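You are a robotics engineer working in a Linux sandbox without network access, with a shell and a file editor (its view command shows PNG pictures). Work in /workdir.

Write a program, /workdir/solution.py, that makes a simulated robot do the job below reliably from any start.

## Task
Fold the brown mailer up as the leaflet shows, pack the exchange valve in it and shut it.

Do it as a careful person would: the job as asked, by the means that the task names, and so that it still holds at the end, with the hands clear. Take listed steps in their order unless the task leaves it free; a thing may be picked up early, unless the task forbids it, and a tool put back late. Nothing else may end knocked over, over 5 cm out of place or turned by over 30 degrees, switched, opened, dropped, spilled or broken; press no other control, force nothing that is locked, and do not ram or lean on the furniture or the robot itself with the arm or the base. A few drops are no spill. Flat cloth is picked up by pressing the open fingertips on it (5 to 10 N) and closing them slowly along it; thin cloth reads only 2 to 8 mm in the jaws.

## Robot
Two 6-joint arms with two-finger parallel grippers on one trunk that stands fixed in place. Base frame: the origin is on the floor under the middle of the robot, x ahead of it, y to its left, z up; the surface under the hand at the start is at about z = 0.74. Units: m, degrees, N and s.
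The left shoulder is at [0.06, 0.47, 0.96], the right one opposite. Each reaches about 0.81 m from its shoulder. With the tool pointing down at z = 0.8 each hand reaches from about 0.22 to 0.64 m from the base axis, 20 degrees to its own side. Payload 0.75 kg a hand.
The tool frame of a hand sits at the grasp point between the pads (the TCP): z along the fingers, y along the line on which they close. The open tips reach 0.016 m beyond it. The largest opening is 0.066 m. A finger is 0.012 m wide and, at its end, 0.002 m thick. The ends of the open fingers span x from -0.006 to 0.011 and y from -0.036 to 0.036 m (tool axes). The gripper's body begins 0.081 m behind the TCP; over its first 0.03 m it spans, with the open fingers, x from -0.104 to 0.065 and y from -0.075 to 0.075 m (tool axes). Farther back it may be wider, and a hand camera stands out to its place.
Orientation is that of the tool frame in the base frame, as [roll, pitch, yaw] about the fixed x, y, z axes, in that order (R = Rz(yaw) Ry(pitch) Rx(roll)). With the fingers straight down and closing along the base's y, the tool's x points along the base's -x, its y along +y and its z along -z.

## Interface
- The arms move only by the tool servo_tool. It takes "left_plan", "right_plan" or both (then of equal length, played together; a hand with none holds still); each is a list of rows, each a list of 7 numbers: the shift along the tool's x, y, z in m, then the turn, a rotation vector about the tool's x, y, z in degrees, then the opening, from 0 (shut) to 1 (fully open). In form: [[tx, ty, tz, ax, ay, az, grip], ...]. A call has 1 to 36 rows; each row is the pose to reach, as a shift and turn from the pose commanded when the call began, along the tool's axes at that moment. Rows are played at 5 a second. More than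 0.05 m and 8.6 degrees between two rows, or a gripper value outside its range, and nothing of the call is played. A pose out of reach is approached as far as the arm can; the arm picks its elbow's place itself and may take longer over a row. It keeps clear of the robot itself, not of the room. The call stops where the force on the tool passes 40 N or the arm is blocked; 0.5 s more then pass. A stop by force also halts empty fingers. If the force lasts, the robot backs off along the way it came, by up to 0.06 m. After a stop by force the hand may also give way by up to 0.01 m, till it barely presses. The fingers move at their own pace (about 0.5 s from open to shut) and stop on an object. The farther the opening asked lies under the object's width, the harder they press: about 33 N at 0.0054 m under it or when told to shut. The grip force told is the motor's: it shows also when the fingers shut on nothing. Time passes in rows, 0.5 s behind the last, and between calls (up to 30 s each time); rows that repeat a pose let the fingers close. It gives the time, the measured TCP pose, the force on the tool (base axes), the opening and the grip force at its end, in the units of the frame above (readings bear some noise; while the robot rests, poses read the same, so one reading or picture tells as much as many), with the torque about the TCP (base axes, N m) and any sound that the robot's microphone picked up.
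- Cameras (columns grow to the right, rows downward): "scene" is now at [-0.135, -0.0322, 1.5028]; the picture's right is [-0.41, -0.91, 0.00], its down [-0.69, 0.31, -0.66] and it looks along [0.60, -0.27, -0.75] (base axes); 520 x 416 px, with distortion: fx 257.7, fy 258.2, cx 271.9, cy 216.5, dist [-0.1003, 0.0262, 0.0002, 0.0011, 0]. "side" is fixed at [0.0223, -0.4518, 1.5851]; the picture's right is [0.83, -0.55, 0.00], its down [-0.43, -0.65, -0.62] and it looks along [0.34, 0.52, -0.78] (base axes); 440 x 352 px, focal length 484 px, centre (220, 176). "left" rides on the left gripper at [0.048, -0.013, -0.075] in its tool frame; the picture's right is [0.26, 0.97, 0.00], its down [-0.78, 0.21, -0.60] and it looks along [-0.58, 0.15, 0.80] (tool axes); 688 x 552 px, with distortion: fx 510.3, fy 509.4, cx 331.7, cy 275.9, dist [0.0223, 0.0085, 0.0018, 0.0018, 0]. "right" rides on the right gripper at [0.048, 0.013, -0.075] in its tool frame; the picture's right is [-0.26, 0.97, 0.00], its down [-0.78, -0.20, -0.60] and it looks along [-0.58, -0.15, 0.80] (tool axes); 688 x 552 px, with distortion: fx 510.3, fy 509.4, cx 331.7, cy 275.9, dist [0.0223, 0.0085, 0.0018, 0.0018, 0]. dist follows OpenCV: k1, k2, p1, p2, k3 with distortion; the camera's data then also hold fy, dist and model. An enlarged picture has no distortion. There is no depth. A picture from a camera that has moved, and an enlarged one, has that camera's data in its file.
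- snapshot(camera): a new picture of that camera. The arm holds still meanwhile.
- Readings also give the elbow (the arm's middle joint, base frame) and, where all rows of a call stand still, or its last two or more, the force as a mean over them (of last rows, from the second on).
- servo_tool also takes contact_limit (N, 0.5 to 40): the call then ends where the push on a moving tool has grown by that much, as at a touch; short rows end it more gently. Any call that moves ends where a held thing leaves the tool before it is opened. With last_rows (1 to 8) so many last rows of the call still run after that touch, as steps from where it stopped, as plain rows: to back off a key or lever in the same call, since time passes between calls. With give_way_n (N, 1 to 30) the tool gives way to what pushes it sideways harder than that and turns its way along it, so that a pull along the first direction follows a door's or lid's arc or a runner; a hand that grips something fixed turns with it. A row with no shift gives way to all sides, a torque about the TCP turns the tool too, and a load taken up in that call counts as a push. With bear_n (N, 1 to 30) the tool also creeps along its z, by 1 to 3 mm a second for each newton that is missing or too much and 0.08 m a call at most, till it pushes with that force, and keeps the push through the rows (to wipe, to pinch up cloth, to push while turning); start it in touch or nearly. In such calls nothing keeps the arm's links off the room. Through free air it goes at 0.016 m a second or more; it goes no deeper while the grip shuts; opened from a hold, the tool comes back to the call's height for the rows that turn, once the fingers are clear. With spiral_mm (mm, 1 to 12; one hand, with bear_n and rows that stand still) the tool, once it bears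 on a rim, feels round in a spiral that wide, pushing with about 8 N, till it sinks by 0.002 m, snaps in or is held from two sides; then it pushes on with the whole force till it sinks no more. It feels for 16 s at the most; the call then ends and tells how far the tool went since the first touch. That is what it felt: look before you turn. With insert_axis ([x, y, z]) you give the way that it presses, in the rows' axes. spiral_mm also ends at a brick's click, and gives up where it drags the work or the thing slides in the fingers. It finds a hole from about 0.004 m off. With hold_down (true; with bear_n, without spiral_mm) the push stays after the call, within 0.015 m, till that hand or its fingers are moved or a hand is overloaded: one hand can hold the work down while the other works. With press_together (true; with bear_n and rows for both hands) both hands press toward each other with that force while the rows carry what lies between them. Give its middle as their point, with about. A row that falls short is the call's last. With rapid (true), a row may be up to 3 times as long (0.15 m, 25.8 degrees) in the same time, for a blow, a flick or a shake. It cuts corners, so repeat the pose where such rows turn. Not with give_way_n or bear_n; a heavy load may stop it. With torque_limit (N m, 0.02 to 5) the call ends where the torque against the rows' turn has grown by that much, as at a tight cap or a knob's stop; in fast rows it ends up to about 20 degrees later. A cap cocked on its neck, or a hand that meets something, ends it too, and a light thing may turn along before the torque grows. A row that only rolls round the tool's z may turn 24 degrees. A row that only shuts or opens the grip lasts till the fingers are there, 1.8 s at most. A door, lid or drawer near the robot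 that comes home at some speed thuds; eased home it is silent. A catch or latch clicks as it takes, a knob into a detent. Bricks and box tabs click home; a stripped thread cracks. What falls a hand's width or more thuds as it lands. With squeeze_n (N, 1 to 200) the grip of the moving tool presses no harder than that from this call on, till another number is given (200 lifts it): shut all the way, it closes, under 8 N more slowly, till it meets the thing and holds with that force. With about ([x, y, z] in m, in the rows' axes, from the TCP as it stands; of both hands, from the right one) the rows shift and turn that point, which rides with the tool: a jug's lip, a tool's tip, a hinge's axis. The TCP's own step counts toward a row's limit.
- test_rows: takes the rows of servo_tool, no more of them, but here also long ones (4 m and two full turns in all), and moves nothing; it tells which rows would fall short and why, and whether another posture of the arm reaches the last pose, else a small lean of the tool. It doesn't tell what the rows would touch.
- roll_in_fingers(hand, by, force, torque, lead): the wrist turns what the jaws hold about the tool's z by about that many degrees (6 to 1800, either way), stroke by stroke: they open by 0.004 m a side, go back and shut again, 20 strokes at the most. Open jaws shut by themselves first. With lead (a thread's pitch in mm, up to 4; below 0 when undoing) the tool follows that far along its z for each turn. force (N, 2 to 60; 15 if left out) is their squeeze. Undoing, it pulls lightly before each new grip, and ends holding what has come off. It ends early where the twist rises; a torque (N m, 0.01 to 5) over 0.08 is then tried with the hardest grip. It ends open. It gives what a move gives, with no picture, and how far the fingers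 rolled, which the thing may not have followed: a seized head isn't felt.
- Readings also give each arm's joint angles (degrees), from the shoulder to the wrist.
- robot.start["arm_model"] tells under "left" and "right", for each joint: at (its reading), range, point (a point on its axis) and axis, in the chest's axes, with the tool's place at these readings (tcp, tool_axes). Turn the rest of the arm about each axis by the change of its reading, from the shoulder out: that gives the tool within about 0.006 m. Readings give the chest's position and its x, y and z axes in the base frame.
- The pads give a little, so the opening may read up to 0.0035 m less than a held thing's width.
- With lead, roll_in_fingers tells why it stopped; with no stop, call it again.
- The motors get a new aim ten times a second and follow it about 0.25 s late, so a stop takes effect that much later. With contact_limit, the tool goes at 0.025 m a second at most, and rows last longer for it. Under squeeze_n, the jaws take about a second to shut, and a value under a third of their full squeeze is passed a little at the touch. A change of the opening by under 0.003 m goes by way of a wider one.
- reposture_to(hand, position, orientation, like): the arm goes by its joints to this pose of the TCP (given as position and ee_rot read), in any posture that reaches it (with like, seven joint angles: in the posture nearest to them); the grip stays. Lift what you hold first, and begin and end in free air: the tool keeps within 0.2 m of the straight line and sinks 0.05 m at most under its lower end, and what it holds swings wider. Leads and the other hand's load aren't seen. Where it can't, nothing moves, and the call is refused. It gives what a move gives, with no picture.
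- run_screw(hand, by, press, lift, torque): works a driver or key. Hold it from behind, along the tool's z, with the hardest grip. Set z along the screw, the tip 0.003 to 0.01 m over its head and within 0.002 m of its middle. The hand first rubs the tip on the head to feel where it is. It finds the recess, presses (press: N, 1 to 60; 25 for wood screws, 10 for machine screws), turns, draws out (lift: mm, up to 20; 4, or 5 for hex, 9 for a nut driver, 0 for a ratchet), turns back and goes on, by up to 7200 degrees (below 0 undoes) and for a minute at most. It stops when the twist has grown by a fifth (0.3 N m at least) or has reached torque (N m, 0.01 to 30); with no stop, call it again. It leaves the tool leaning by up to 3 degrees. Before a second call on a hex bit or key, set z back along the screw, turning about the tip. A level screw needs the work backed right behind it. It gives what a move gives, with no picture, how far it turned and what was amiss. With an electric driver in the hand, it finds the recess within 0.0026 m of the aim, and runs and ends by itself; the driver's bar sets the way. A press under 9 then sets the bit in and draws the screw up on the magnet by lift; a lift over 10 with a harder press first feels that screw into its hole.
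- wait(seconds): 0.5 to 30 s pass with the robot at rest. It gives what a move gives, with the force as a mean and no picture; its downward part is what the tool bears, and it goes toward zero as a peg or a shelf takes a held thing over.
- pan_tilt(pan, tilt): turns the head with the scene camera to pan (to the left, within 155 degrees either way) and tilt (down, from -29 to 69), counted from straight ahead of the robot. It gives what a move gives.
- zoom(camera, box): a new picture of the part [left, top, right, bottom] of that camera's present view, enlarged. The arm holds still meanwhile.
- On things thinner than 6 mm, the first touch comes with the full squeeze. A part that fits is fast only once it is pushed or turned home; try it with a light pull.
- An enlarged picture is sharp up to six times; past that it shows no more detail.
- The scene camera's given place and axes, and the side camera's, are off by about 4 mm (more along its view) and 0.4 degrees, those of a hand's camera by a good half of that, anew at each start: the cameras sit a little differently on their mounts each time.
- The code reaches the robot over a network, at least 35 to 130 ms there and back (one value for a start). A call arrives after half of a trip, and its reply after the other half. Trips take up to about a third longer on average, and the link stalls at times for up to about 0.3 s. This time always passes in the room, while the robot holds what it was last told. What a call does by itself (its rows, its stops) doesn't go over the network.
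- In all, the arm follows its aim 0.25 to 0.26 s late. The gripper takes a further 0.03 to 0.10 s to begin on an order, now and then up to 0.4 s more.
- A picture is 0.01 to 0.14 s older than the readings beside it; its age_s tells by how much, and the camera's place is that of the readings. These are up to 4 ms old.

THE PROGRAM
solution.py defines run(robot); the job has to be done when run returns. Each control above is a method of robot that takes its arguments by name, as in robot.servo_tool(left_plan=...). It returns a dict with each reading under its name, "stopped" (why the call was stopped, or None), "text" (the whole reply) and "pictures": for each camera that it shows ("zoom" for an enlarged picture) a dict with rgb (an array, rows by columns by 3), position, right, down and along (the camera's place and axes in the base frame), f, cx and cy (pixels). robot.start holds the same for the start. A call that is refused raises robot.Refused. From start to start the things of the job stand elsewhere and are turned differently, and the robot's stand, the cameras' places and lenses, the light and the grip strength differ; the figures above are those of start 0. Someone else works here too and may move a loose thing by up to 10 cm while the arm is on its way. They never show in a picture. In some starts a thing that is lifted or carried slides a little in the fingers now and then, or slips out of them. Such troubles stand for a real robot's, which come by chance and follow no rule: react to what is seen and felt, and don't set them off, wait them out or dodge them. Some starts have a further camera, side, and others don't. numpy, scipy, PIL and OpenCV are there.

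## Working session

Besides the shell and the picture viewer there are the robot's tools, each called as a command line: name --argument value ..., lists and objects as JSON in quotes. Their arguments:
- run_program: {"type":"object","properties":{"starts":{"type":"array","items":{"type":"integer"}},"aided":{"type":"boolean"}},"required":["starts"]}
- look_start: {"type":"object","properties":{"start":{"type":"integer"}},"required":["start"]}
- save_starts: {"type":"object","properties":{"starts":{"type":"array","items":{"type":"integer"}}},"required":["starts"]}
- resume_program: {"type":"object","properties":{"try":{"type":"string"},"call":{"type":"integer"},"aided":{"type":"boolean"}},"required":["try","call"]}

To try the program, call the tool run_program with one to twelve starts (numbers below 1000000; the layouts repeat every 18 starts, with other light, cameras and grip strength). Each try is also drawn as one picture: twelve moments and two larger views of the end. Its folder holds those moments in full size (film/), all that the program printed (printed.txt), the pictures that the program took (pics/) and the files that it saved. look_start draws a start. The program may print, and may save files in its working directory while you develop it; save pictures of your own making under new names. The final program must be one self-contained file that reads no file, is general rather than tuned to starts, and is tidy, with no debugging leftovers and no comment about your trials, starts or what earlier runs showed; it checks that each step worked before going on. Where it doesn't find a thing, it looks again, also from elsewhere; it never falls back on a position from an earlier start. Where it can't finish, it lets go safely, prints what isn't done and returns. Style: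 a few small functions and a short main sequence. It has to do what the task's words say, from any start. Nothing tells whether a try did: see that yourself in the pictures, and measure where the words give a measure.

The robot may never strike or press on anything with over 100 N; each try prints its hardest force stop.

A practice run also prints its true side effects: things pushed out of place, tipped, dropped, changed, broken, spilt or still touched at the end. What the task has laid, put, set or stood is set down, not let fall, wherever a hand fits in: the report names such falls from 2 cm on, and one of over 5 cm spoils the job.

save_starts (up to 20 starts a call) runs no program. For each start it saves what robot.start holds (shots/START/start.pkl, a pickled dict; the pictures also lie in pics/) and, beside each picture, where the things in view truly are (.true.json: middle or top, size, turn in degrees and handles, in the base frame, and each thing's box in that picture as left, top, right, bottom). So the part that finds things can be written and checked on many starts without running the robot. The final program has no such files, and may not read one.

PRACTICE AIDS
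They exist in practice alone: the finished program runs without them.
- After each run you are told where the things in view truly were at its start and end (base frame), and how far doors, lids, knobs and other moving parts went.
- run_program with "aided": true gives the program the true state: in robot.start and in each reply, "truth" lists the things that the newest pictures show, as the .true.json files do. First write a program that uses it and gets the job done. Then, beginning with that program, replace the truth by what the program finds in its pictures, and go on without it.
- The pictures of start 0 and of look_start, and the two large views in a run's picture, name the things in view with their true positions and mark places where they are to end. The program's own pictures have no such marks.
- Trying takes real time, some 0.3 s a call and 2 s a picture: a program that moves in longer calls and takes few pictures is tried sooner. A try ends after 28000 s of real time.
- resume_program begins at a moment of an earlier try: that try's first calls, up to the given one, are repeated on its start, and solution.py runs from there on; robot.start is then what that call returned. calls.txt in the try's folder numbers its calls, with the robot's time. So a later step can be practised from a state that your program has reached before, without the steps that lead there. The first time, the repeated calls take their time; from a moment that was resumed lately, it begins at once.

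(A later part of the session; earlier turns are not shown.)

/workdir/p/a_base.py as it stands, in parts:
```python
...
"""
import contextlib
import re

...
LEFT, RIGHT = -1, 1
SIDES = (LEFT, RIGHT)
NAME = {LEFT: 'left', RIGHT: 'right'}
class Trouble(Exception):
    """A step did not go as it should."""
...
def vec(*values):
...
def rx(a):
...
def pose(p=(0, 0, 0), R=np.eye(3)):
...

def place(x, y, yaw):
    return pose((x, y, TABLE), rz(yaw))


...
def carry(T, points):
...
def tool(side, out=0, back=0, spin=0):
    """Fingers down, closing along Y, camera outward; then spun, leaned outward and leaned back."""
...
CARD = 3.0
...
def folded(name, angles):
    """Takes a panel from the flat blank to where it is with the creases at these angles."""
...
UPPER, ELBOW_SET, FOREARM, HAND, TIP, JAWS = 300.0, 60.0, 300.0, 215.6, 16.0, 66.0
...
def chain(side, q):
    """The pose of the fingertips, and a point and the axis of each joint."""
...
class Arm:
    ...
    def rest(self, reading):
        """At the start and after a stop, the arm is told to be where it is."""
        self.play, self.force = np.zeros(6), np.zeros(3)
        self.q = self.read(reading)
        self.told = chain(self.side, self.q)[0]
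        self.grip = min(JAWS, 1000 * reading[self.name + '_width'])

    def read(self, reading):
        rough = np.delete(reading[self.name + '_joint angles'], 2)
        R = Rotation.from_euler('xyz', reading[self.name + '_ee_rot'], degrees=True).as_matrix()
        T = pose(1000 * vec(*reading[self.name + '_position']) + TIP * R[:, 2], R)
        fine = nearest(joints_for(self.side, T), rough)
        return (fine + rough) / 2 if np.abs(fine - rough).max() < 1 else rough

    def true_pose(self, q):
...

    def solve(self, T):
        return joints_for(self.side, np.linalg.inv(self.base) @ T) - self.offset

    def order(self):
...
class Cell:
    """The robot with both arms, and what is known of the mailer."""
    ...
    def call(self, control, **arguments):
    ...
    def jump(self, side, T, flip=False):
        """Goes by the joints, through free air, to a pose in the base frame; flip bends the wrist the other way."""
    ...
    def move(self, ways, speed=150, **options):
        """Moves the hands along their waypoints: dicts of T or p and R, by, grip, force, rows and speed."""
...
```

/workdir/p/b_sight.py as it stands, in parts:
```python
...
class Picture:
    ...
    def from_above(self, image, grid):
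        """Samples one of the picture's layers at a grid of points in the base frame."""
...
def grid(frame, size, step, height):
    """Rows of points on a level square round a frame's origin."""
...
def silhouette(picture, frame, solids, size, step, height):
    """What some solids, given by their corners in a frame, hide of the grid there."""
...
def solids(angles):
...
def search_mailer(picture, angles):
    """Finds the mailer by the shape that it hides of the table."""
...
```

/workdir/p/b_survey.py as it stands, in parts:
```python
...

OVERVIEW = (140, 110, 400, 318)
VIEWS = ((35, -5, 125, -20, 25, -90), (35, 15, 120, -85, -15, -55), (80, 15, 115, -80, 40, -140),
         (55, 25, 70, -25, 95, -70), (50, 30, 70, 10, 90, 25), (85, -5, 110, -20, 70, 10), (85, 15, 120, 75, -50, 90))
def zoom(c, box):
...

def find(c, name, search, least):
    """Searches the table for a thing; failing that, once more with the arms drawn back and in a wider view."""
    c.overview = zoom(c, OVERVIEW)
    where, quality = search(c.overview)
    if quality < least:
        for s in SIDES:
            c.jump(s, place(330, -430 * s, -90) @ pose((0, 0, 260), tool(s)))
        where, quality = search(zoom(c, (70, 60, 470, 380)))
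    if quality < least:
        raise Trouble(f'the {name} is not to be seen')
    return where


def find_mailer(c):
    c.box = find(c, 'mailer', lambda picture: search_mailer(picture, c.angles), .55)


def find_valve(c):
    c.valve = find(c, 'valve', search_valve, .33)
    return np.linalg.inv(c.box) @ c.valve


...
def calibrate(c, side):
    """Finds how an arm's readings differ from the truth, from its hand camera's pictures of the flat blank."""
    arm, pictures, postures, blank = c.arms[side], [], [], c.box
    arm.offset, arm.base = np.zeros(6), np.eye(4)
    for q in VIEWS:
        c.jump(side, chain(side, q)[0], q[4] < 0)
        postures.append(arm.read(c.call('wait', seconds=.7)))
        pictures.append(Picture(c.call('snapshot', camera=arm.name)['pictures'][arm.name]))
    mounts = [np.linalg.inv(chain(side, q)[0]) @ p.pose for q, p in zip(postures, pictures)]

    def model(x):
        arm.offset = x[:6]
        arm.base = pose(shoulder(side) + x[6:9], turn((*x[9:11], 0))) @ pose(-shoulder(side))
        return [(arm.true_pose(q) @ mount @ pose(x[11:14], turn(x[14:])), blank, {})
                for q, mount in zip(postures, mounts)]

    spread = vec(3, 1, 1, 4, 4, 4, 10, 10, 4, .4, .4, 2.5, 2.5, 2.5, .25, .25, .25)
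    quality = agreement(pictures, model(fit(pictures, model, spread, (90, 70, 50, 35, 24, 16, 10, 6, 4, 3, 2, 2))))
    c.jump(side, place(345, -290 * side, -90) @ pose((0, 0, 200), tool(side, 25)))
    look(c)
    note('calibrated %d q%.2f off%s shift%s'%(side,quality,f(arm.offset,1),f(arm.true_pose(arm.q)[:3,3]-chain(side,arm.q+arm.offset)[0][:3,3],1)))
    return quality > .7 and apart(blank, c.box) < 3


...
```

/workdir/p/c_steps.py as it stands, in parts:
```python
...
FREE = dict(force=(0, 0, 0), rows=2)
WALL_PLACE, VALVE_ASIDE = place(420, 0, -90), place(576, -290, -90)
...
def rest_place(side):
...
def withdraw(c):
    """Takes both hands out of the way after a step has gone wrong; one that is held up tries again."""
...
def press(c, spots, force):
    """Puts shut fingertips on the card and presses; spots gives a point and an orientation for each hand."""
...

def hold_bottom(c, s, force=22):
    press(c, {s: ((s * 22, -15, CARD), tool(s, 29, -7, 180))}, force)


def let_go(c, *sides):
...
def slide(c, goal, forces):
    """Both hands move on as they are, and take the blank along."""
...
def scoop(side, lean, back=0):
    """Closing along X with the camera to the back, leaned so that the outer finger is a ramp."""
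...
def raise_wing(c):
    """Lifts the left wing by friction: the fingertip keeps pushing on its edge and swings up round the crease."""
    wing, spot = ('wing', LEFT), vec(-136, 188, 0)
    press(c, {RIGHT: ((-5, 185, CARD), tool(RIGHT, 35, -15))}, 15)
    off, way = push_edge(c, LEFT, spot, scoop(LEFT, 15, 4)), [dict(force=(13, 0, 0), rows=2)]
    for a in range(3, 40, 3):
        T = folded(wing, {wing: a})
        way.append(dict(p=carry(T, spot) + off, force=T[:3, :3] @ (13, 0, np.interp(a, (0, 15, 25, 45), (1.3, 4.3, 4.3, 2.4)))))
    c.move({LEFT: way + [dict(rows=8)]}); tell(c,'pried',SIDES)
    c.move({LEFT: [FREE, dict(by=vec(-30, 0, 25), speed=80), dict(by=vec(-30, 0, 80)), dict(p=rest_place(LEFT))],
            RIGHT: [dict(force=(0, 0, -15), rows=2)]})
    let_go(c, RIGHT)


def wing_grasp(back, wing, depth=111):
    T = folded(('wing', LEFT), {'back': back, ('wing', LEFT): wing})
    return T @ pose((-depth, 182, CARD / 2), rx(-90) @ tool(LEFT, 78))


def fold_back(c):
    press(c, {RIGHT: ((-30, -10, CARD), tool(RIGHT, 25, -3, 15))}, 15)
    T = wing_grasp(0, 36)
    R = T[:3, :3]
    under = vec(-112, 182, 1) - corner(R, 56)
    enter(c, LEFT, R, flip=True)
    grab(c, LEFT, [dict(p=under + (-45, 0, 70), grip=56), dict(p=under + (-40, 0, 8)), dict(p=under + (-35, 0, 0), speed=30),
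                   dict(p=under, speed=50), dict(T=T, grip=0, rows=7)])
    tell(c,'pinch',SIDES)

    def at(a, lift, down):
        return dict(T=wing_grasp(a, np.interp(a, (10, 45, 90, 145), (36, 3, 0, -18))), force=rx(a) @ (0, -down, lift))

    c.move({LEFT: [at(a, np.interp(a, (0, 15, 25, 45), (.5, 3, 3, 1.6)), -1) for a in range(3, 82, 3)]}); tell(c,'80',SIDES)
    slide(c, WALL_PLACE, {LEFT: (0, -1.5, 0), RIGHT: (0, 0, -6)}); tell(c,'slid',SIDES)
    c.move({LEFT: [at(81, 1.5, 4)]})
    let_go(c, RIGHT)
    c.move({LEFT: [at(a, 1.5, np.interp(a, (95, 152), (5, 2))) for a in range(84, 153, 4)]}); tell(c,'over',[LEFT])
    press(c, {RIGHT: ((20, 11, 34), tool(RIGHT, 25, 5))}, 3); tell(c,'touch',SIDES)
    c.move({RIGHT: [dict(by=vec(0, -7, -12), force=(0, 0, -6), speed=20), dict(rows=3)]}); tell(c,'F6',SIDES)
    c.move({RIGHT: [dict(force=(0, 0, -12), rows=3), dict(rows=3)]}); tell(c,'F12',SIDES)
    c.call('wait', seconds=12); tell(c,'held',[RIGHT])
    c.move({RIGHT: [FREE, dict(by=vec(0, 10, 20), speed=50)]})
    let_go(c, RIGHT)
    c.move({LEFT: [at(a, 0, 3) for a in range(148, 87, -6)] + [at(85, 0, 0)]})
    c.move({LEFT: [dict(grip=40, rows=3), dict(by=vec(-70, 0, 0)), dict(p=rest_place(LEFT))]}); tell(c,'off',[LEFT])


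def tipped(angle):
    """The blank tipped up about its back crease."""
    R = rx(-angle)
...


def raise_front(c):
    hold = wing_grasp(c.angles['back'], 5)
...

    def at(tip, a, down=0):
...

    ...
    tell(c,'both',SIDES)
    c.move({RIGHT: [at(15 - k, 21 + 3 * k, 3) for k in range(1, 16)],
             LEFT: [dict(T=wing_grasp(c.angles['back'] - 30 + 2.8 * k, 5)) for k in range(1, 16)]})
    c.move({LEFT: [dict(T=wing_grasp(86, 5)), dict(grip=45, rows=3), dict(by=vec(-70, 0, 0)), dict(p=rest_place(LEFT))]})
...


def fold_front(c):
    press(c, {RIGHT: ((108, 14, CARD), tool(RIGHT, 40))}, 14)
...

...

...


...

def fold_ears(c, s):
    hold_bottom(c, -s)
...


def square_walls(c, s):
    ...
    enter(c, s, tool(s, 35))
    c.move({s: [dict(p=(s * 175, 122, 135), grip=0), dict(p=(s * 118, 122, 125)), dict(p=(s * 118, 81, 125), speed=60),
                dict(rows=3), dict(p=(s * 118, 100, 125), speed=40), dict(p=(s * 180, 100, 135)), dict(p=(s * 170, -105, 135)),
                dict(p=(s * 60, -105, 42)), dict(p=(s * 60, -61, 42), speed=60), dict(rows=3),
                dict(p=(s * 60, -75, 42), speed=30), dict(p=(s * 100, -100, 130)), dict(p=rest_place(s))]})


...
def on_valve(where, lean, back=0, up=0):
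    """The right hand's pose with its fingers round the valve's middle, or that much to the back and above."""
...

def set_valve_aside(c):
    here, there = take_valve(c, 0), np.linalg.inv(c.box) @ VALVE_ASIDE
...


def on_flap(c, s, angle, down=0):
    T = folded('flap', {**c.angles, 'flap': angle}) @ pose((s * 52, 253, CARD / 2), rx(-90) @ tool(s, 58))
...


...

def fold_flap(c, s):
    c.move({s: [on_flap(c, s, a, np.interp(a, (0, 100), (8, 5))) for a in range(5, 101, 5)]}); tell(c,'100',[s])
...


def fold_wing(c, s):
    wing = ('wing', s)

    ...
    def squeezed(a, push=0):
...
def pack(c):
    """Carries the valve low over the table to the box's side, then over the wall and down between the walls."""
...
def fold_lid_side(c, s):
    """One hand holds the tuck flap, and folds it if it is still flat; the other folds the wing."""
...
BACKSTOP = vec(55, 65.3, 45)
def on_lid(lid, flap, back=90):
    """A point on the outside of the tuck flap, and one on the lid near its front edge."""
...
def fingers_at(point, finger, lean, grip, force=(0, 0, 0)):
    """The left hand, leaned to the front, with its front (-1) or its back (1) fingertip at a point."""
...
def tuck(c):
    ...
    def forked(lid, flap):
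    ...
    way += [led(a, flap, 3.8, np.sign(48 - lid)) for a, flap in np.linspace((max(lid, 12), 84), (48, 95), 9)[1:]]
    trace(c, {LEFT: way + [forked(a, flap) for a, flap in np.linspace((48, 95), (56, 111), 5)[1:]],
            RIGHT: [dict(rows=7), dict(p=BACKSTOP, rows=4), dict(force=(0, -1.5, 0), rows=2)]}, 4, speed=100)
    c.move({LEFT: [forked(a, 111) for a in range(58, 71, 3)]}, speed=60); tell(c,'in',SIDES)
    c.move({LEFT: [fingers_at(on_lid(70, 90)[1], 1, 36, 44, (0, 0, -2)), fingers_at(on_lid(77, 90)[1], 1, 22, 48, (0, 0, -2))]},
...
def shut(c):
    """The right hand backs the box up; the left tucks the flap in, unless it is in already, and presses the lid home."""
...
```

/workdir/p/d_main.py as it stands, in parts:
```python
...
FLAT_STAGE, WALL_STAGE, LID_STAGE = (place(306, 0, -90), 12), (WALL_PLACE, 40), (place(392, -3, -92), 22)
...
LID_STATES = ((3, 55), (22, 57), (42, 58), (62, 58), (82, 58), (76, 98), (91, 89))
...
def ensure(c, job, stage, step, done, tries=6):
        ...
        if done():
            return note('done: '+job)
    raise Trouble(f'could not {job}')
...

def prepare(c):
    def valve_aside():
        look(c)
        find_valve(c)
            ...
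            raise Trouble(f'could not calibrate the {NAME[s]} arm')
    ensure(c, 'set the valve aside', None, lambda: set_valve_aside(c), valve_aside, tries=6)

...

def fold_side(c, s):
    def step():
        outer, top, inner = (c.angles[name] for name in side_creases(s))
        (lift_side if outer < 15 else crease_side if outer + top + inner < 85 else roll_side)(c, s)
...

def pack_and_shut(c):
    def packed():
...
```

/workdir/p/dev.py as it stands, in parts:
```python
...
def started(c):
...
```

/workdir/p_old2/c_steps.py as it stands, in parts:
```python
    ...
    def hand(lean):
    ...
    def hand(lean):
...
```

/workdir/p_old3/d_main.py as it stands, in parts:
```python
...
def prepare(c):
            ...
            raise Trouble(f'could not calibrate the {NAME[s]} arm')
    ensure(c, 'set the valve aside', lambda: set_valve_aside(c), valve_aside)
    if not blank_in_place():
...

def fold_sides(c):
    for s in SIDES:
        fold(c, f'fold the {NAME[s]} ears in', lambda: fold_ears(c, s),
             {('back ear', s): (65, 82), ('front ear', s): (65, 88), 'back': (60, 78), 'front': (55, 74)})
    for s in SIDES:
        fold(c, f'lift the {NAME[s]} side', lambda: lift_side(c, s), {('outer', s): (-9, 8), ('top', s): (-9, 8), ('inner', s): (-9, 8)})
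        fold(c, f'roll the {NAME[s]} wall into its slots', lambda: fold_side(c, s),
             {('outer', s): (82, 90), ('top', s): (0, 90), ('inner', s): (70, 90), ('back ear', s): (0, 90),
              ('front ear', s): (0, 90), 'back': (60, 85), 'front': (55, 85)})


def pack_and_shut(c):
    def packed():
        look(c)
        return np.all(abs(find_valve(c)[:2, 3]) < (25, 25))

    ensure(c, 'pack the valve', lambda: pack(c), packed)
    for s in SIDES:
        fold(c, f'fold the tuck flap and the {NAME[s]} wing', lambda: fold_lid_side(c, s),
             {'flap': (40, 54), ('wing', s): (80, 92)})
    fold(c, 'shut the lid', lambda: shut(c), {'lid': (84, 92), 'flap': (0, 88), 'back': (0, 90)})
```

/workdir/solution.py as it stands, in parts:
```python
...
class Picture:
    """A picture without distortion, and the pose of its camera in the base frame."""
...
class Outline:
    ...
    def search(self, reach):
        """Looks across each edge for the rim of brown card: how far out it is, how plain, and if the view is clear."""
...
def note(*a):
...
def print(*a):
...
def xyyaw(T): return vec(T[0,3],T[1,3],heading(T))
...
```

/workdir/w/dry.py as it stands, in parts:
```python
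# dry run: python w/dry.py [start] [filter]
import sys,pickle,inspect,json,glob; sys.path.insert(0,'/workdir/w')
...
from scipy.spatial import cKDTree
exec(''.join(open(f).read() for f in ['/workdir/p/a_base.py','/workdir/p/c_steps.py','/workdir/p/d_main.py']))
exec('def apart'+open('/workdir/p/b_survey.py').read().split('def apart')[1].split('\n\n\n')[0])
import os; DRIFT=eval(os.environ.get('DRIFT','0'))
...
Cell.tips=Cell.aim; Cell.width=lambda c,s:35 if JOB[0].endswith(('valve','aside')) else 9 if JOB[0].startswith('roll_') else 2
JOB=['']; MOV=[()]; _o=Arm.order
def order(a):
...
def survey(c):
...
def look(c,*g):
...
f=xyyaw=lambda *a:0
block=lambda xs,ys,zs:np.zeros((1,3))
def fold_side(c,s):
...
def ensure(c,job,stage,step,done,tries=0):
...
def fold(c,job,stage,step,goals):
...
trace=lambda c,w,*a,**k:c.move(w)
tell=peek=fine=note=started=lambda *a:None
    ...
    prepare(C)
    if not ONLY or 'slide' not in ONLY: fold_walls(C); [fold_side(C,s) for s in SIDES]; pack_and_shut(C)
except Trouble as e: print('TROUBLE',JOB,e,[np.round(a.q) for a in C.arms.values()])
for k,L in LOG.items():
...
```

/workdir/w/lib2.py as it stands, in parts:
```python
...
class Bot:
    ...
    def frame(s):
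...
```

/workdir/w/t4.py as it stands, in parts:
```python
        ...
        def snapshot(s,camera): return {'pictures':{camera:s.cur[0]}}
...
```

```bash
cd /workdir && python - <<'P'
import re
def edit(fn,pairs):
    s=open(fn).read()
    for a,b in pairs:
        assert s.count(a)==1,(fn,a,s.count(a))
        s=s.replace(a,b)
    open(fn,'w').write(s)
edit('p/a_base.py',[("import contextlib\n",""),
 ("def place(x, y, yaw):\n",'def place(x, y, yaw):\n    """A pose on the table, in the base frame."""\n'),
 ("""        \"\"\"At the start and after a stop, the arm is told to be where it is.\"\"\"""","""        \"\"\"At the start and after a stop, the arm is told to be where it is.\"\"\""""),
 ("    def read(self, reading):\n",'    def read(self, reading):\n        """The joint angles; the tool\'s pose gives them with more digits."""\n'),
 ("    def solve(self, T):\n",'    def solve(self, T):\n        """The joint readings at which the fingertips truly are at T."""\n'),
])
s=open('p/b_survey.py').read()
a=s.index("def find(c, name"); b=s.index("def find_mailer")
s=s[:a]+'''def snapshot(c, arm):
    return Picture(c.call('snapshot', camera=arm.name)['pictures'][arm.name])


def table_views(c):
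    """The usual picture of the table; then, with the arms drawn back, a wider one and one from each hand."""
    c.overview = zoom(c, OVERVIEW)
    yield c.overview
    for s in SIDES:
        c.jump(s, place(330, -430 * s, -90) @ pose((0, 0, 260), tool(s)))
    yield zoom(c, WIDE_VIEW)
    for s, arm in c.arms.items():
        picture, q = snapshot(c, arm), arm.read(c.reading)
        picture.pose = arm.true_pose(q) @ np.linalg.inv(chain(s, q)[0]) @ picture.pose
        yield picture


def find(c, name, search, least):
    for picture in table_views(c):
        where, quality = search(picture)
        if quality > least:
            return where
    raise Trouble(f'the {name} is not to be seen')


'''+s[b:]
open('p/b_survey.py','w').write(s)
edit('p/b_survey.py',[("OVERVIEW = (140, 110, 400, 318)\n","OVERVIEW, WIDE_VIEW = (140, 110, 400, 318), (70, 60, 470, 380)\n# Joint angles at which a hand's camera looks at the blank from different sides.\n"),
 ("pictures.append(Picture(c.call('snapshot', camera=arm.name)['pictures'][arm.name]))","pictures.append(snapshot(c, arm))"),
 ("def find_valve(c):\n",'def find_valve(c):\n    """Gives the valve\'s place in the box frame."""\n')])
def doc(name,text): return (name+"\n",name+'\n    """'+text+'"""\n')
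edit('p/c_steps.py',[
 doc("def hold_bottom(c, s, force=22):","One hand holds the box down by its bottom, leaning away from the other's work."),
 doc("def wing_grasp(back, wing, depth=111):","The left hand's pose when it pinches the left wing, with the back wall and the wing at these angles."),
 doc("def raise_front(c):","Tips the blank up by the wing, so that the right hand can pinch the front wall and bend it up."),
 doc("def fold_front(c):","Pushes the front wall far over and holds it there, so that it springs back to upright."),
 doc("def fold_ears(c, s):","Folds the two ears of one side far in, so that they spring back to square."),
 doc("def set_valve_aside(c):","Moves the valve out of the room that the blank and the right hand need."),
 doc("def on_flap(c, s, angle, down=0):","A hand pinching one end of the tuck flap."),
 doc("def fold_flap(c, s):","Bends the tuck flap only so far that its spring will hold the lid shut."),
 doc("def fold_wing(c, s):","Bends a wing with a pinch, then squeezes it against the lid so that it springs back to square."),
 ("    def at(a, lift, down):\n        return dict(T=wing_grasp(a, np.interp(a, (10, 45, 90, 145), (36, 3, 0, -18))), force=rx(a) @ (0, -down, lift))\n\n",""),
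 ("def fold_back(c):\n",'''def leading_wing(back, lift, down):
    """The left hand leads the back wall to an angle by the wing, which it flattens on the way."""
    wing = np.interp(back, (10, 45, 90, 145), (36, 3, 0, -18))
    return dict(T=wing_grasp(back, wing), force=rx(back) @ (0, -down, lift))


def pinch_wing(c):
    """Slides a finger under the lifted wing and pinches it, while the right hand holds the bottom down."""
'''),
])
s=open('p/c_steps.py').read()
a=s.index("    c.move({LEFT: [at(a, np.interp(a, (0, 15, 25, 45), (.5, 3, 3, 1.6))"); b=s.index("def tipped")
s=s[:a].rstrip()+'''


def fold_back(c):
    """Leads the back wall far over by the wing and presses it down, so that it springs back to upright."""
    pinch_wing(c)
    c.move({LEFT: [leading_wing(a, np.interp(a, (0, 15, 25, 45), (.5, 3, 3, 1.6)), -1) for a in range(3, 82, 3)]}); tell(c,'80',SIDES)
    slide(c, WALL_PLACE, {LEFT: (0, -1.5, 0), RIGHT: (0, 0, -6)}); tell(c,'slid',SIDES)
    c.move({LEFT: [leading_wing(81, 1.5, 4)]})
    let_go(c, RIGHT)
    c.move({LEFT: [leading_wing(a, 1.5, np.interp(a, (95, 152), (5, 2))) for a in range(84, 153, 4)]}); tell(c,'over',[LEFT])
    press(c, {RIGHT: ((20, 11, 34), tool(RIGHT, 25, 5))}, 3); tell(c,'touch',SIDES)
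    c.move({RIGHT: [dict(by=vec(0, -7, -12), force=(0, 0, -6), speed=20), dict(rows=3)]}); tell(c,'F6',SIDES)
    c.move({RIGHT: [dict(force=(0, 0, -12), rows=3), dict(rows=3)]}); tell(c,'F12',SIDES)
    c.call('wait', seconds=12); tell(c,'held',[RIGHT])
    c.move({RIGHT: [FREE, dict(by=vec(0, 10, 20), speed=50)]})
    let_go(c, RIGHT)
    c.move({LEFT: [leading_wing(a, 0, 3) for a in range(148, 87, -6)] + [leading_wing(85, 0, 0)]})
    c.move({LEFT: [dict(grip=40, rows=3), dict(by=vec(-70, 0, 0)), dict(p=rest_place(LEFT))]}); tell(c,'off',[LEFT])


'''+s[b:]
old=s[s.index("    trace(c, {LEFT: way"):s.index("    c.move({LEFT: [forked(a, 111)")]
s=s.replace(old,"""    c.move({LEFT: way + [forked(a, flap) for a, flap in np.linspace((48, 95), (56, 111), 5)[1:]] + [dict(rows=2)],
            RIGHT: [dict(rows=7), dict(p=BACKSTOP, rows=4), dict(force=(0, -1.5, 0), rows=2)]}, speed=50); tell(c,'r16',SIDES)
""")
open('p/c_steps.py','w').write(s)

s=open('p/d_main.py').read()
a=s.index("def pack_and_shut")
s=s[:a]+'''def fold_sides(c):
    for s in SIDES:
        fold_side(c, s)


def pack_valve(c):
    def packed():
        look(c)
        valve = find_valve(c); note('valve in box',f(xyyaw(valve)))
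        return np.all(abs(carry(valve, block((-66, 66), (-25, 25), (0,)))) < (94, 60, 1))

    ensure(c, 'pack the valve', LID_STAGE, lambda: pack(c), packed)


def shut_lid(c):
    def closed():
        c.call('wait', seconds=5)
        c.angles['back'] = 90
        look(c, *({'lid': lid, 'flap': flap} for lid, flap in LID_STATES))
        return c.angles['lid'] > 83 and c.angles['flap'] > 72

    for s in SIDES:
        fold(c, f'fold the tuck flap and the {NAME[s]} wing', LID_STAGE, lambda: fold_lid_side(c, s),
             {'flap': (40, 54), ('wing', s): (80, 92)})
    ensure(c, 'shut the lid', LID_STAGE, lambda: shut(c), closed)


JOB = (('making ready', prepare), ('folding the walls and ears', fold_walls), ('rolling the sides', fold_sides),
       ('packing the valve', pack_valve), ('shutting the lid', shut_lid))


def run(robot):
    c = Cell(robot)
    for number, (_, part) in enumerate(JOB):
        try:
            part(c)
        except (Trouble, robot.Refused) as trouble:
            withdraw(c)
            print(f'Stopped: {trouble}. Not done:', ', '.join(name for name, _ in JOB[number:]))
            return
    print('The mailer is folded, packed and shut.')
'''
s=s.replace("valve_aside, tries=6)","valve_aside)").replace("back, \n","back,\n").replace("(c), \n","(c),\n")
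s=s.replace("def prepare(c):\n",'def prepare(c):\n    """Finds the blank, calibrates both arms on it and clears the room round it."""\n')
s=s.replace("def fold_side(c, s):\n",'def fold_side(c, s):\n    """Lifts, creases and rolls a side, each time going on from the state in which it is seen."""\n')
open('p/d_main.py','w').write(s)
s=open('w/dry.py').read()
s=s.replace("pack_and_shut(C)","pack_valve(C); shut_lid(C)").replace("JOB[0]","JOB_[0]").replace("JOB=['']","JOB_=['']").replace("'TROUBLE',JOB,","'TROUBLE',JOB_,")
open('w/dry.py','w').write(s)
P
cat > mkfinal <<'P'
#!/usr/bin/env python
import re,py_compile
s=''.join(open('/workdir/p/%s.py'%n).read() for n in('a_base','b_sight','b_survey','c_steps','d_main'))
s=s.replace("return note('done: '+job)","return")
s=re.sub(r"^( *)tell\(c,wall,\[s\]\); ",r"\1",s,flags=re.M)
s=re.sub(r"; (tell|fine|note|started)\(.*$","",s,flags=re.M)
s=re.sub(r"^ *(tell|fine|note|started)\(.*\n","",s,flags=re.M)
assert not re.search(r"\b(tell|fine|note|started|trace|xyyaw|f)\(",s)
open('/workdir/solution.py','w').write(s); py_compile.compile('/workdir/solution.py',doraise=True)
for i,l in enumerate(s.split('\n'),1):
    if len(l)>120: print(i,len(l),l.strip()[:200])
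print(s.count('\n'),'lines')
P
chmod +x mkfinal; ./mkfinal; python -m pyflakes solution.py 2>&1 | head
```

```text
561 132 return .16 * (picture.from_above(image, grid(box, 400, 4, CARD)) * silhouette(picture, box, solids(angles), 400, 4, CARD)).sum()
789 121 c.move({s: [FREE, dict(by=vec(0, 0, 10), speed=50), dict(by=vec(s * 40, -25, 110)), dict(p=rest_place(s), speed=190)]
809 124 spots = np.array([(s * x, y, CARD) if c.angles['outer', s] < 45 else (s * 95, -25, 61) for s in SIDES for x, y in flat])
850 128 way.append(dict(p=carry(T, spot) + off, force=T[:3, :3] @ (13, 0, np.interp(a, (0, 15, 25, 45), (1.3, 4.3, 4.3, 2.4)))))
876 125 grab(c, LEFT, [dict(p=under + (-45, 0, 70), grip=56), dict(p=under + (-40, 0, 8)), dict(p=under + (-35, 0, 0), speed=30),
920 121 c.move({LEFT: [dict(T=wing_grasp(86, 5)), dict(grip=45, rows=3), dict(by=vec(-70, 0, 0)), dict(p=rest_place(LEFT))]})
923 129 c.move({RIGHT: [at(0, a, 1) for a in range(100, 59, -5)] + [dict(grip=25, force=(0, 0, 0), rows=3), dict(by=vec(0, -22, 40)),
971 128 c.move({s: [on_ear(c, wall, s, a) for a in range(145, 69, -15)] + [dict(by=vec(s * 50, 0, 60)), dict(p=rest_place(s))]})
979 127 dict(rows=3), dict(p=(s * 118, 100, 125), speed=40), dict(p=(s * 180, 100, 135)), dict(p=(s * 170, -105, 135)),
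1019 130 c.move({s: [dict(by=vec(-s * 3, 0, -4), force=(-s * 5, 0, -12), rows=3), dict(force=(-s * 6, 0, -22), rows=3), dict(rows=2)]})
1021 123 c.move({s: [FREE, dict(by=vec(s * 10, 0, 15), speed=60), dict(p=(s * 175, -25, 85), speed=80), dict(p=rest_place(s))]})
1046 130 way += [on_side(s, (outer - 14 + (104 - outer) * k, 52 + 12 * k, bend - 52), 35, R, 1.5, JAWS) for k in np.linspace(.2, 1, 5)]
1057 126 c.move({s: [dict(p=(*c.aim(s)[:2, 3], c.tips(s)[2, 3]), force=(0, 0, 0), rows=3), dict(R=scoop(s, 0, 4), grip=20, rows=4),
1077 121 c.move({RIGHT: [dict(T=on_valve(here, lean, up=100), grip=JAWS), dict(rows=2), dict(T=on_valve(here, lean, up=45))]})
1135 125 c.move({s: [dict(T=held(a)) for a in range(99, 53, -5)] + [dict(grip=25, rows=3), dict(T=held(54) @ pose((0, 0, -45)))]})
1139 125 c.move({s: [squeezed(a) for a in range(140, 109, -15)] + [{**squeezed(90), 'grip': JAWS, 'by': vec(0, -6, 0), 'rows': 3},
1204 128 c.move({LEFT: [fingers_at(on_lid(70, 90)[1], 1, 36, 44, (0, 0, -2)), fingers_at(on_lid(77, 90)[1], 1, 22, 48, (0, 0, -2))]},
1209 121 """The right hand backs the box up; the left tucks the flap in, unless it is in already, and presses the lid home."""
1220 123 c.move({LEFT: [pressing(83, 48, 2), pressing(91, 48, 4), {**pressing(91, 33, 5), 'rows': 4}], RIGHT: [FREE]}, speed=50)
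1222 139 c.move({LEFT: [{**pressing(90, 48, 0), 'rows': 4}, dict(by=vec(0, 0, 25), speed=40), dict(by=vec(0, 0, 50)), dict(p=rest_place(LEFT))],
1355 lines
python3.13: No module named pyflakes
```

```bash
cd /workdir && python - <<'P'
def edit(fn,pairs):
    s=open(fn).read()
    for a,b in pairs:
        assert s.count(a)==1,(fn,a,s.count(a))
        s=s.replace(a,b)
    open(fn,'w').write(s)
edit('p/b_sight.py',[("""    return .16 * (picture.from_above(image, grid(box, 400, 4, CARD)) * silhouette(picture, box, solids(angles), 400, 4, CARD)).sum()""",
"""    shape = silhouette(picture, box, solids(angles), 400, 4, CARD)
    return .16 * (picture.from_above(image, grid(box, 400, 4, CARD)) * shape).sum()""")])
edit('p/c_steps.py',[
("""    c.move({LEFT: way + [forked(a, flap) for a, flap in np.linspace((48, 95), (56, 111), 5)[1:]] + [dict(rows=2)],
            RIGHT: [dict(rows=7), dict(p=BACKSTOP, rows=4), dict(force=(0, -1.5, 0), rows=2)]}, speed=50); tell(c,'r16',SIDES)
""","""    c.move({LEFT: way, RIGHT: [dict(rows=7), dict(p=BACKSTOP, rows=4)]}, speed=100); tell(c,'r12',SIDES)
    c.move({LEFT: [forked(a, flap) for a, flap in np.linspace((48, 95), (56, 111), 5)[1:]] + [dict(rows=2)],
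            RIGHT: [dict(force=(0, -1.5, 0), rows=2)]}, speed=100); tell(c,'r16',SIDES)
"""),
("dict(by=vec(s * 40, -25, 110)), dict(p=rest_place(s), speed=190)]\n            for s in sides})","dict(by=vec(s * 40, -25, 110)),\n                dict(p=rest_place(s), speed=190)] for s in sides})"),
("else (s * 95, -25, 61) for s in SIDES","else (s * 95, -25, 61)\n                      for s in SIDES"),
("""        T = folded(wing, {wing: a})
        way.append(dict(p=carry(T, spot) + off, force=T[:3, :3] @ (13, 0, np.interp(a, (0, 15, 25, 45), (1.3, 4.3, 4.3, 2.4)))))""",
"""        T, lift = folded(wing, {wing: a}), np.interp(a, (0, 15, 25, 45), (1.3, 4.3, 4.3, 2.4))
        way.append(dict(p=carry(T, spot) + off, force=T[:3, :3] @ (13, 0, lift)))"""),
("""dict(p=under + (-40, 0, 8)), dict(p=under + (-35, 0, 0), speed=30),
                   dict(p=under, speed=50),""","""dict(p=under + (-40, 0, 8)),
                   dict(p=under + (-35, 0, 0), speed=30), dict(p=under, speed=50),"""),
("dict(grip=45, rows=3), dict(by=vec(-70, 0, 0)), dict(p=rest_place(LEFT))]})","dict(grip=45, rows=3), dict(by=vec(-70, 0, 0)),\n                   dict(p=rest_place(LEFT))]})"),
("""range(100, 59, -5)] + [dict(grip=25, force=(0, 0, 0), rows=3), dict(by=vec(0, -22, 40)),
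                    dict(by=vec(60, 0, 80)), dict(p=rest_place(RIGHT))]})""","""range(100, 59, -5)]
            + [dict(grip=25, force=(0, 0, 0), rows=3), dict(by=vec(0, -22, 40)), dict(by=vec(60, 0, 80)),
               dict(p=rest_place(RIGHT))]})"""),
("range(145, 69, -15)] + [dict(by=vec(s * 50, 0, 60))","range(145, 69, -15)]\n                + [dict(by=vec(s * 50, 0, 60))"),
("""    c.move({s: [dict(p=(s * 175, 122, 135), grip=0), dict(p=(s * 118, 122, 125)), dict(p=(s * 118, 81, 125), speed=60),
                dict(rows=3), dict(p=(s * 118, 100, 125), speed=40), dict(p=(s * 180, 100, 135)), dict(p=(s * 170, -105, 135)),
                dict(p=(s * 60, -105, 42)), dict(p=(s * 60, -61, 42), speed=60), dict(rows=3),
                dict(p=(s * 60, -75, 42), speed=30), dict(p=(s * 100, -100, 130)), dict(p=rest_place(s))]})""",
"""    back = [dict(p=(s * 175, 122, 135), grip=0), dict(p=(s * 118, 122, 125)), dict(p=(s * 118, 81, 125), speed=60),
            dict(rows=3), dict(p=(s * 118, 100, 125), speed=40), dict(p=(s * 180, 100, 135))]
    front = [dict(p=(s * 170, -105, 135)), dict(p=(s * 60, -105, 42)), dict(p=(s * 60, -61, 42), speed=60),
             dict(rows=3), dict(p=(s * 60, -75, 42), speed=30), dict(p=(s * 100, -100, 130))]
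    c.move({s: back + front + [dict(p=rest_place(s))]})"""),
("force=(-s * 5, 0, -12), rows=3), dict(force=(-s * 6","force=(-s * 5, 0, -12), rows=3),\n                dict(force=(-s * 6"),
("dict(p=(s * 175, -25, 85), speed=80), dict(p=rest_place(s))]})","dict(p=(s * 175, -25, 85), speed=80),\n                dict(p=rest_place(s))]})"),
("35, R, 1.5, JAWS) for k in","35, R, 1.5, JAWS)\n            for k in"),
("""rows=3), dict(R=scoop(s, 0, 4), grip=20, rows=4),
                dict(rows=2)]})""","""rows=3),
                dict(R=scoop(s, 0, 4), grip=20, rows=4), dict(rows=2)]})"""),
("grip=JAWS), dict(rows=2), dict(T=on_valve(here, lean, up=45))]})","grip=JAWS), dict(rows=2),\n                    dict(T=on_valve(here, lean, up=45))]})"),
("range(99, 53, -5)] + [dict(grip=25","range(99, 53, -5)]\n            + [dict(grip=25"),
("""    c.move({s: [squeezed(a) for a in range(140, 109, -15)] + [{**squeezed(90), 'grip': JAWS, 'by': vec(0, -6, 0), 'rows': 3},
                dict(by=vec(s * 70, 0, 0)), dict(p=rest_place(s))], -s: [dict(force=(0, 0, -5), rows=3)]})""",
"""    away = [{**squeezed(90), 'grip': JAWS, 'by': vec(0, -6, 0), 'rows': 3}, dict(by=vec(s * 70, 0, 0))]
    c.move({s: [squeezed(a) for a in range(140, 109, -15)] + away + [dict(p=rest_place(s))],
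            -s: [dict(force=(0, 0, -5), rows=3)]})"""),
("""(0, 0, -2)), fingers_at(on_lid(77, 90)[1], 1, 22, 48, (0, 0, -2))]},
           speed=50)""","""(0, 0, -2)),
                   fingers_at(on_lid(77, 90)[1], 1, 22, 48, (0, 0, -2))]}, speed=50)"""),
("the left tucks the flap in, unless it is in already, and presses the lid home.","the left tucks the flap in, if it is not in, and presses the lid home."),
("'rows': 4}], RIGHT: [FREE]}, speed=50)","'rows': 4}],\n            RIGHT: [FREE]}, speed=50)"),
("dict(by=vec(0, 0, 25), speed=40), dict(by=vec(0, 0, 50)), dict(p=rest_place(LEFT))],","dict(by=vec(0, 0, 25), speed=40),\n                   dict(by=vec(0, 0, 50)), dict(p=rest_place(LEFT))],"),
("    c.move({RIGHT: [at(15 - k, 21 + 3 * k, 3) for k in range(1, 16)],\n             LEFT:","    c.move({RIGHT: [at(15 - k, 21 + 3 * k, 3) for k in range(1, 16)],\n            LEFT:"),
])
P
./mkfinal && python w/dry.py 5 | cut -c1-210 | grep -E "TROUBLE|Error|shut|crease|roll_side|back wall"
cat > p/e12.py <<'P'


def run(robot):
    c=Cell(robot); survey(c); started(c)
    for k,p in enumerate(table_views(c)):
        for nm,se in(('mailer',lambda p:search_mailer(p,c.angles)),('valve',search_valve)):
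            w,q=se(p); note(k,nm,f(xyyaw(w)),round(q,2))
    note(c.truth['exchange valve']['centre'],c.truth['exchange valve']['yaw'])
P
./mk p/e12.py
```

```text
1370 lines
centre fold the back wall  -1 N q1<40 q3 32..54 q4 37..71 q5 -99..-81 step 5 
centre fold the back wall  1 N q1<32 q3 33..63 q4 32..65 q5 -107..-81 step 6 
fold the back wall up 1 N q1<53 q3 14..28 q4 26..68 q5 -103..-53 step 7 
fold the back wall up -1 F q1<56 q3 -124..-69 q4 -84..-55 q5 -41..159 step 9 leaflet 3@[-106,182,15] table 4@[-106,182,15]
crease_side left2 1 N q1<43 q3 27..35 q4 25..54 q5 84..115 step 5 
crease_side left2 -1 N q1<43 q3 36..65 q4 24..62 q5 -99..-80 step 8 Lwing 0@[-118,81,125] front 0@[-60,-72,42] Lfront ear 2@[-60,-66,42]
crease_side left2 -1 F q1<34 q3 -123..-95 q4 -66..-39 q5 -49..-26 step 5 
roll_side left3 1 N q1<43 q3 27..35 q4 25..54 q5 84..115 step 5 
roll_side left3 -1 N q1<48 q3 -6..19 q4 47..82 q5 -160..-38 step 7 hand 15@[-95,-32,18]
roll_side left4 1 N q1<43 q3 27..35 q4 25..54 q5 84..115 step 5 
roll_side left4 -1 N q1<48 q3 -6..19 q4 47..82 q5 -158..-38 step 7 hand 15@[-95,-32,18]
crease_side right2 -1 N q1<43 q3 27..35 q4 25..54 q5 84..115 step 5 
crease_side right2 1 N q1<43 q3 36..65 q4 24..62 q5 -99..-80 step 8 Rwing 1@[118,81,125] front 0@[60,-83,42] Rfront ear 2@[60,-72,42]
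crease_side right2 1 F q1<34 q3 -123..-95 q4 -66..-39 q5 -49..-26 step 5 
roll_side right3 -1 N q1<43 q3 27..35 q4 25..54 q5 84..115 step 5 
roll_side right3 1 N q1<48 q3 -6..19 q4 47..82 q5 -160..-38 step 7 hand 15@[95,-32,18]
roll_side right4 -1 N q1<43 q3 27..35 q4 25..54 q5 84..115 step 5 
roll_side right4 1 N q1<48 q3 -6..19 q4 47..82 q5 -158..-38 step 7 hand 15@[95,-32,18]
shut the lid 1 N q1<58 q3 47..57 q4 68..85 q5 -128..-112 step 6 lid 0@[55,70,45] Rwing 0@[55,65,45] back 1@[55,65,45] flap 6@[55,65,45] Rback ear 4@[55,65,45] Router 7@[55,65,45]
shut the lid -1 N q1<41 q3 -82..2 q4 36..71 q5 -67..39 step 12 flap 1@[10,11,173]
```

run_program --starts '[3]' --aided true

```text
start 3: the program ran to its end; ended at 12 s after 11 calls; force stops 0; side effects: none; picture: runs/084_start3/film.png
truly, at the start (base frame, m): brown mailer middle [0.3, 0.086, 0.741], turned -120.0 degrees; exchange valve middle [0.3, -0.204, 0.763], turned -70.0 degrees; brown mailer inside top [0.304, 0.084, 0.743], turned -120.0 degrees; brown mailer right back ear middle [0.316, -0.062, 0.741], turned to 0.0 degrees (shut 90.0, open 0.0); brown mailer right lid wing middle [0.399, -0.095, 0.741], turned to 0.0 degrees (shut 90.0, open 0.0); brown mailer right inner wall middle [0.205, -0.08, 0.741], turned to 0.0 degrees (shut 90.0, open 0.0); brown mailer right wall top middle [0.221, -0.053, 0.741], turned to 0.0 degrees (shut 90.0, open 0.0); brown mailer right outer wall middle [0.237, -0.024, 0.741], turned to -0.0 degrees (shut 90.0, open 0.0); brown mailer lid middle [0.452, 0.0, 0.741], turned to -0.0 degrees (shut 90.0, open 0.0); brown mailer back wall middle [0.377, 0.043, 0.741], turned to -0.0 degrees (shut 90.0, open 0.0); brown mailer tuck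 flap middle [0.524, -0.041, 0.741], turned to -0.0 degrees (shut 90.0, open 0.0); brown mailer left front ear middle [0.285, 0.234, 0.741], turned to -0.0 degrees (shut 90.0, open 0.0); brown mailer left outer wall middle [0.363, 0.197, 0.741], turned to -0.0 degrees (shut 90.0, open 0.0); brown mailer left wall top middle [0.379, 0.225, 0.741], turned to 0.0 degrees (shut 90.0, open 0.0); brown mailer front wall middle [0.224, 0.13, 0.741], turned to 0.0 degrees (shut 90.0, open 0.0); brown mailer left inner wall middle [0.395, 0.253, 0.741], turned to 0.0 degrees (shut 90.0, open 0.0)
truly, at the end (base frame, m): brown mailer middle [0.3, 0.086, 0.741], turned -120.0 degrees; exchange valve middle [0.3, -0.204, 0.763], turned -70.0 degrees; brown mailer inside top [0.304, 0.084, 0.743], turned -120.0 degrees; brown mailer left inner wall middle [0.395, 0.253, 0.741], turned to 0.0 degrees (shut 90.0, open 0.0); brown mailer left front ear middle [0.285, 0.234, 0.741], turned to -0.0 degrees (shut 90.0, open 0.0); brown mailer left wall top middle [0.379, 0.225, 0.741], turned to 0.0 degrees (shut 90.0, open 0.0); brown mailer left outer wall middle [0.363, 0.197, 0.741], turned to -0.0 degrees (shut 90.0, open 0.0); brown mailer left back ear middle [0.435, 0.149, 0.741], turned to 0.0 degrees (shut 90.0, open 0.0); brown mailer front wall middle [0.224, 0.13, 0.741], turned to 0.0 degrees (shut 90.0, open 0.0); brown mailer right lid wing middle [0.399, -0.095, 0.741], turned to 0.0 degrees (shut 90.0, open 0.0)
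truly, parts that move: brown mailer right back ear turns from 90 (shut) to 0 (open) degrees: 0 at the start, 0 to 0 on the way, 0 at the end; brown mailer right lid wing turns from 90 (shut) to 0 (open) degrees: 0 at the start, 0 to 0 on the way, 0 at the end; brown mailer right inner wall turns from 90 (shut) to 0 (open) degrees: 0 at the start, 0 to 0 on the way, 0 at the end; brown mailer right wall top turns from 90 (shut) to 0 (open) degrees: 0 at the start, 0 to 0 on the way, 0 at the end; brown mailer right outer wall turns from 90 (shut) to 0 (open) degrees: -0 at the start, -0 to -0 on the way, -0 at the end; brown mailer lid turns from 90 (shut) to 0 (open) degrees: -0 at the start, -0 to -0 on the way, -0 at the end; brown mailer back wall turns from 90 (shut) to 0 (open) degrees: -0 at the start, -0 to -0 on the way, -0 at the end; brown mailer tuck flap turns from 90 (shut) to 0 (open) degrees: -0 at the start, -0 to -0 on the way, -0 at the end
```

```bash
cd /workdir; cut -c1-170 runs/084*/log.txt
```

```text
start [302.3, 86.5, -119.8] true [300.0, 86.0, -119.7]
0 mailer [303, 88, -120] 0.83
0 valve [302, -204, -69] 0.5
1 mailer [303, 88, -120] 0.83
1 valve [303, -205, -70] 0.44
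2 mailer [304, 101, -120] 0.87
2 valve [649, 139, 43] 0.26
3 mailer [326, 116, -120] 0.84
3 valve [311, -179, -69] 0.3
[0.3, -0.204, 0.763] -70.0
```

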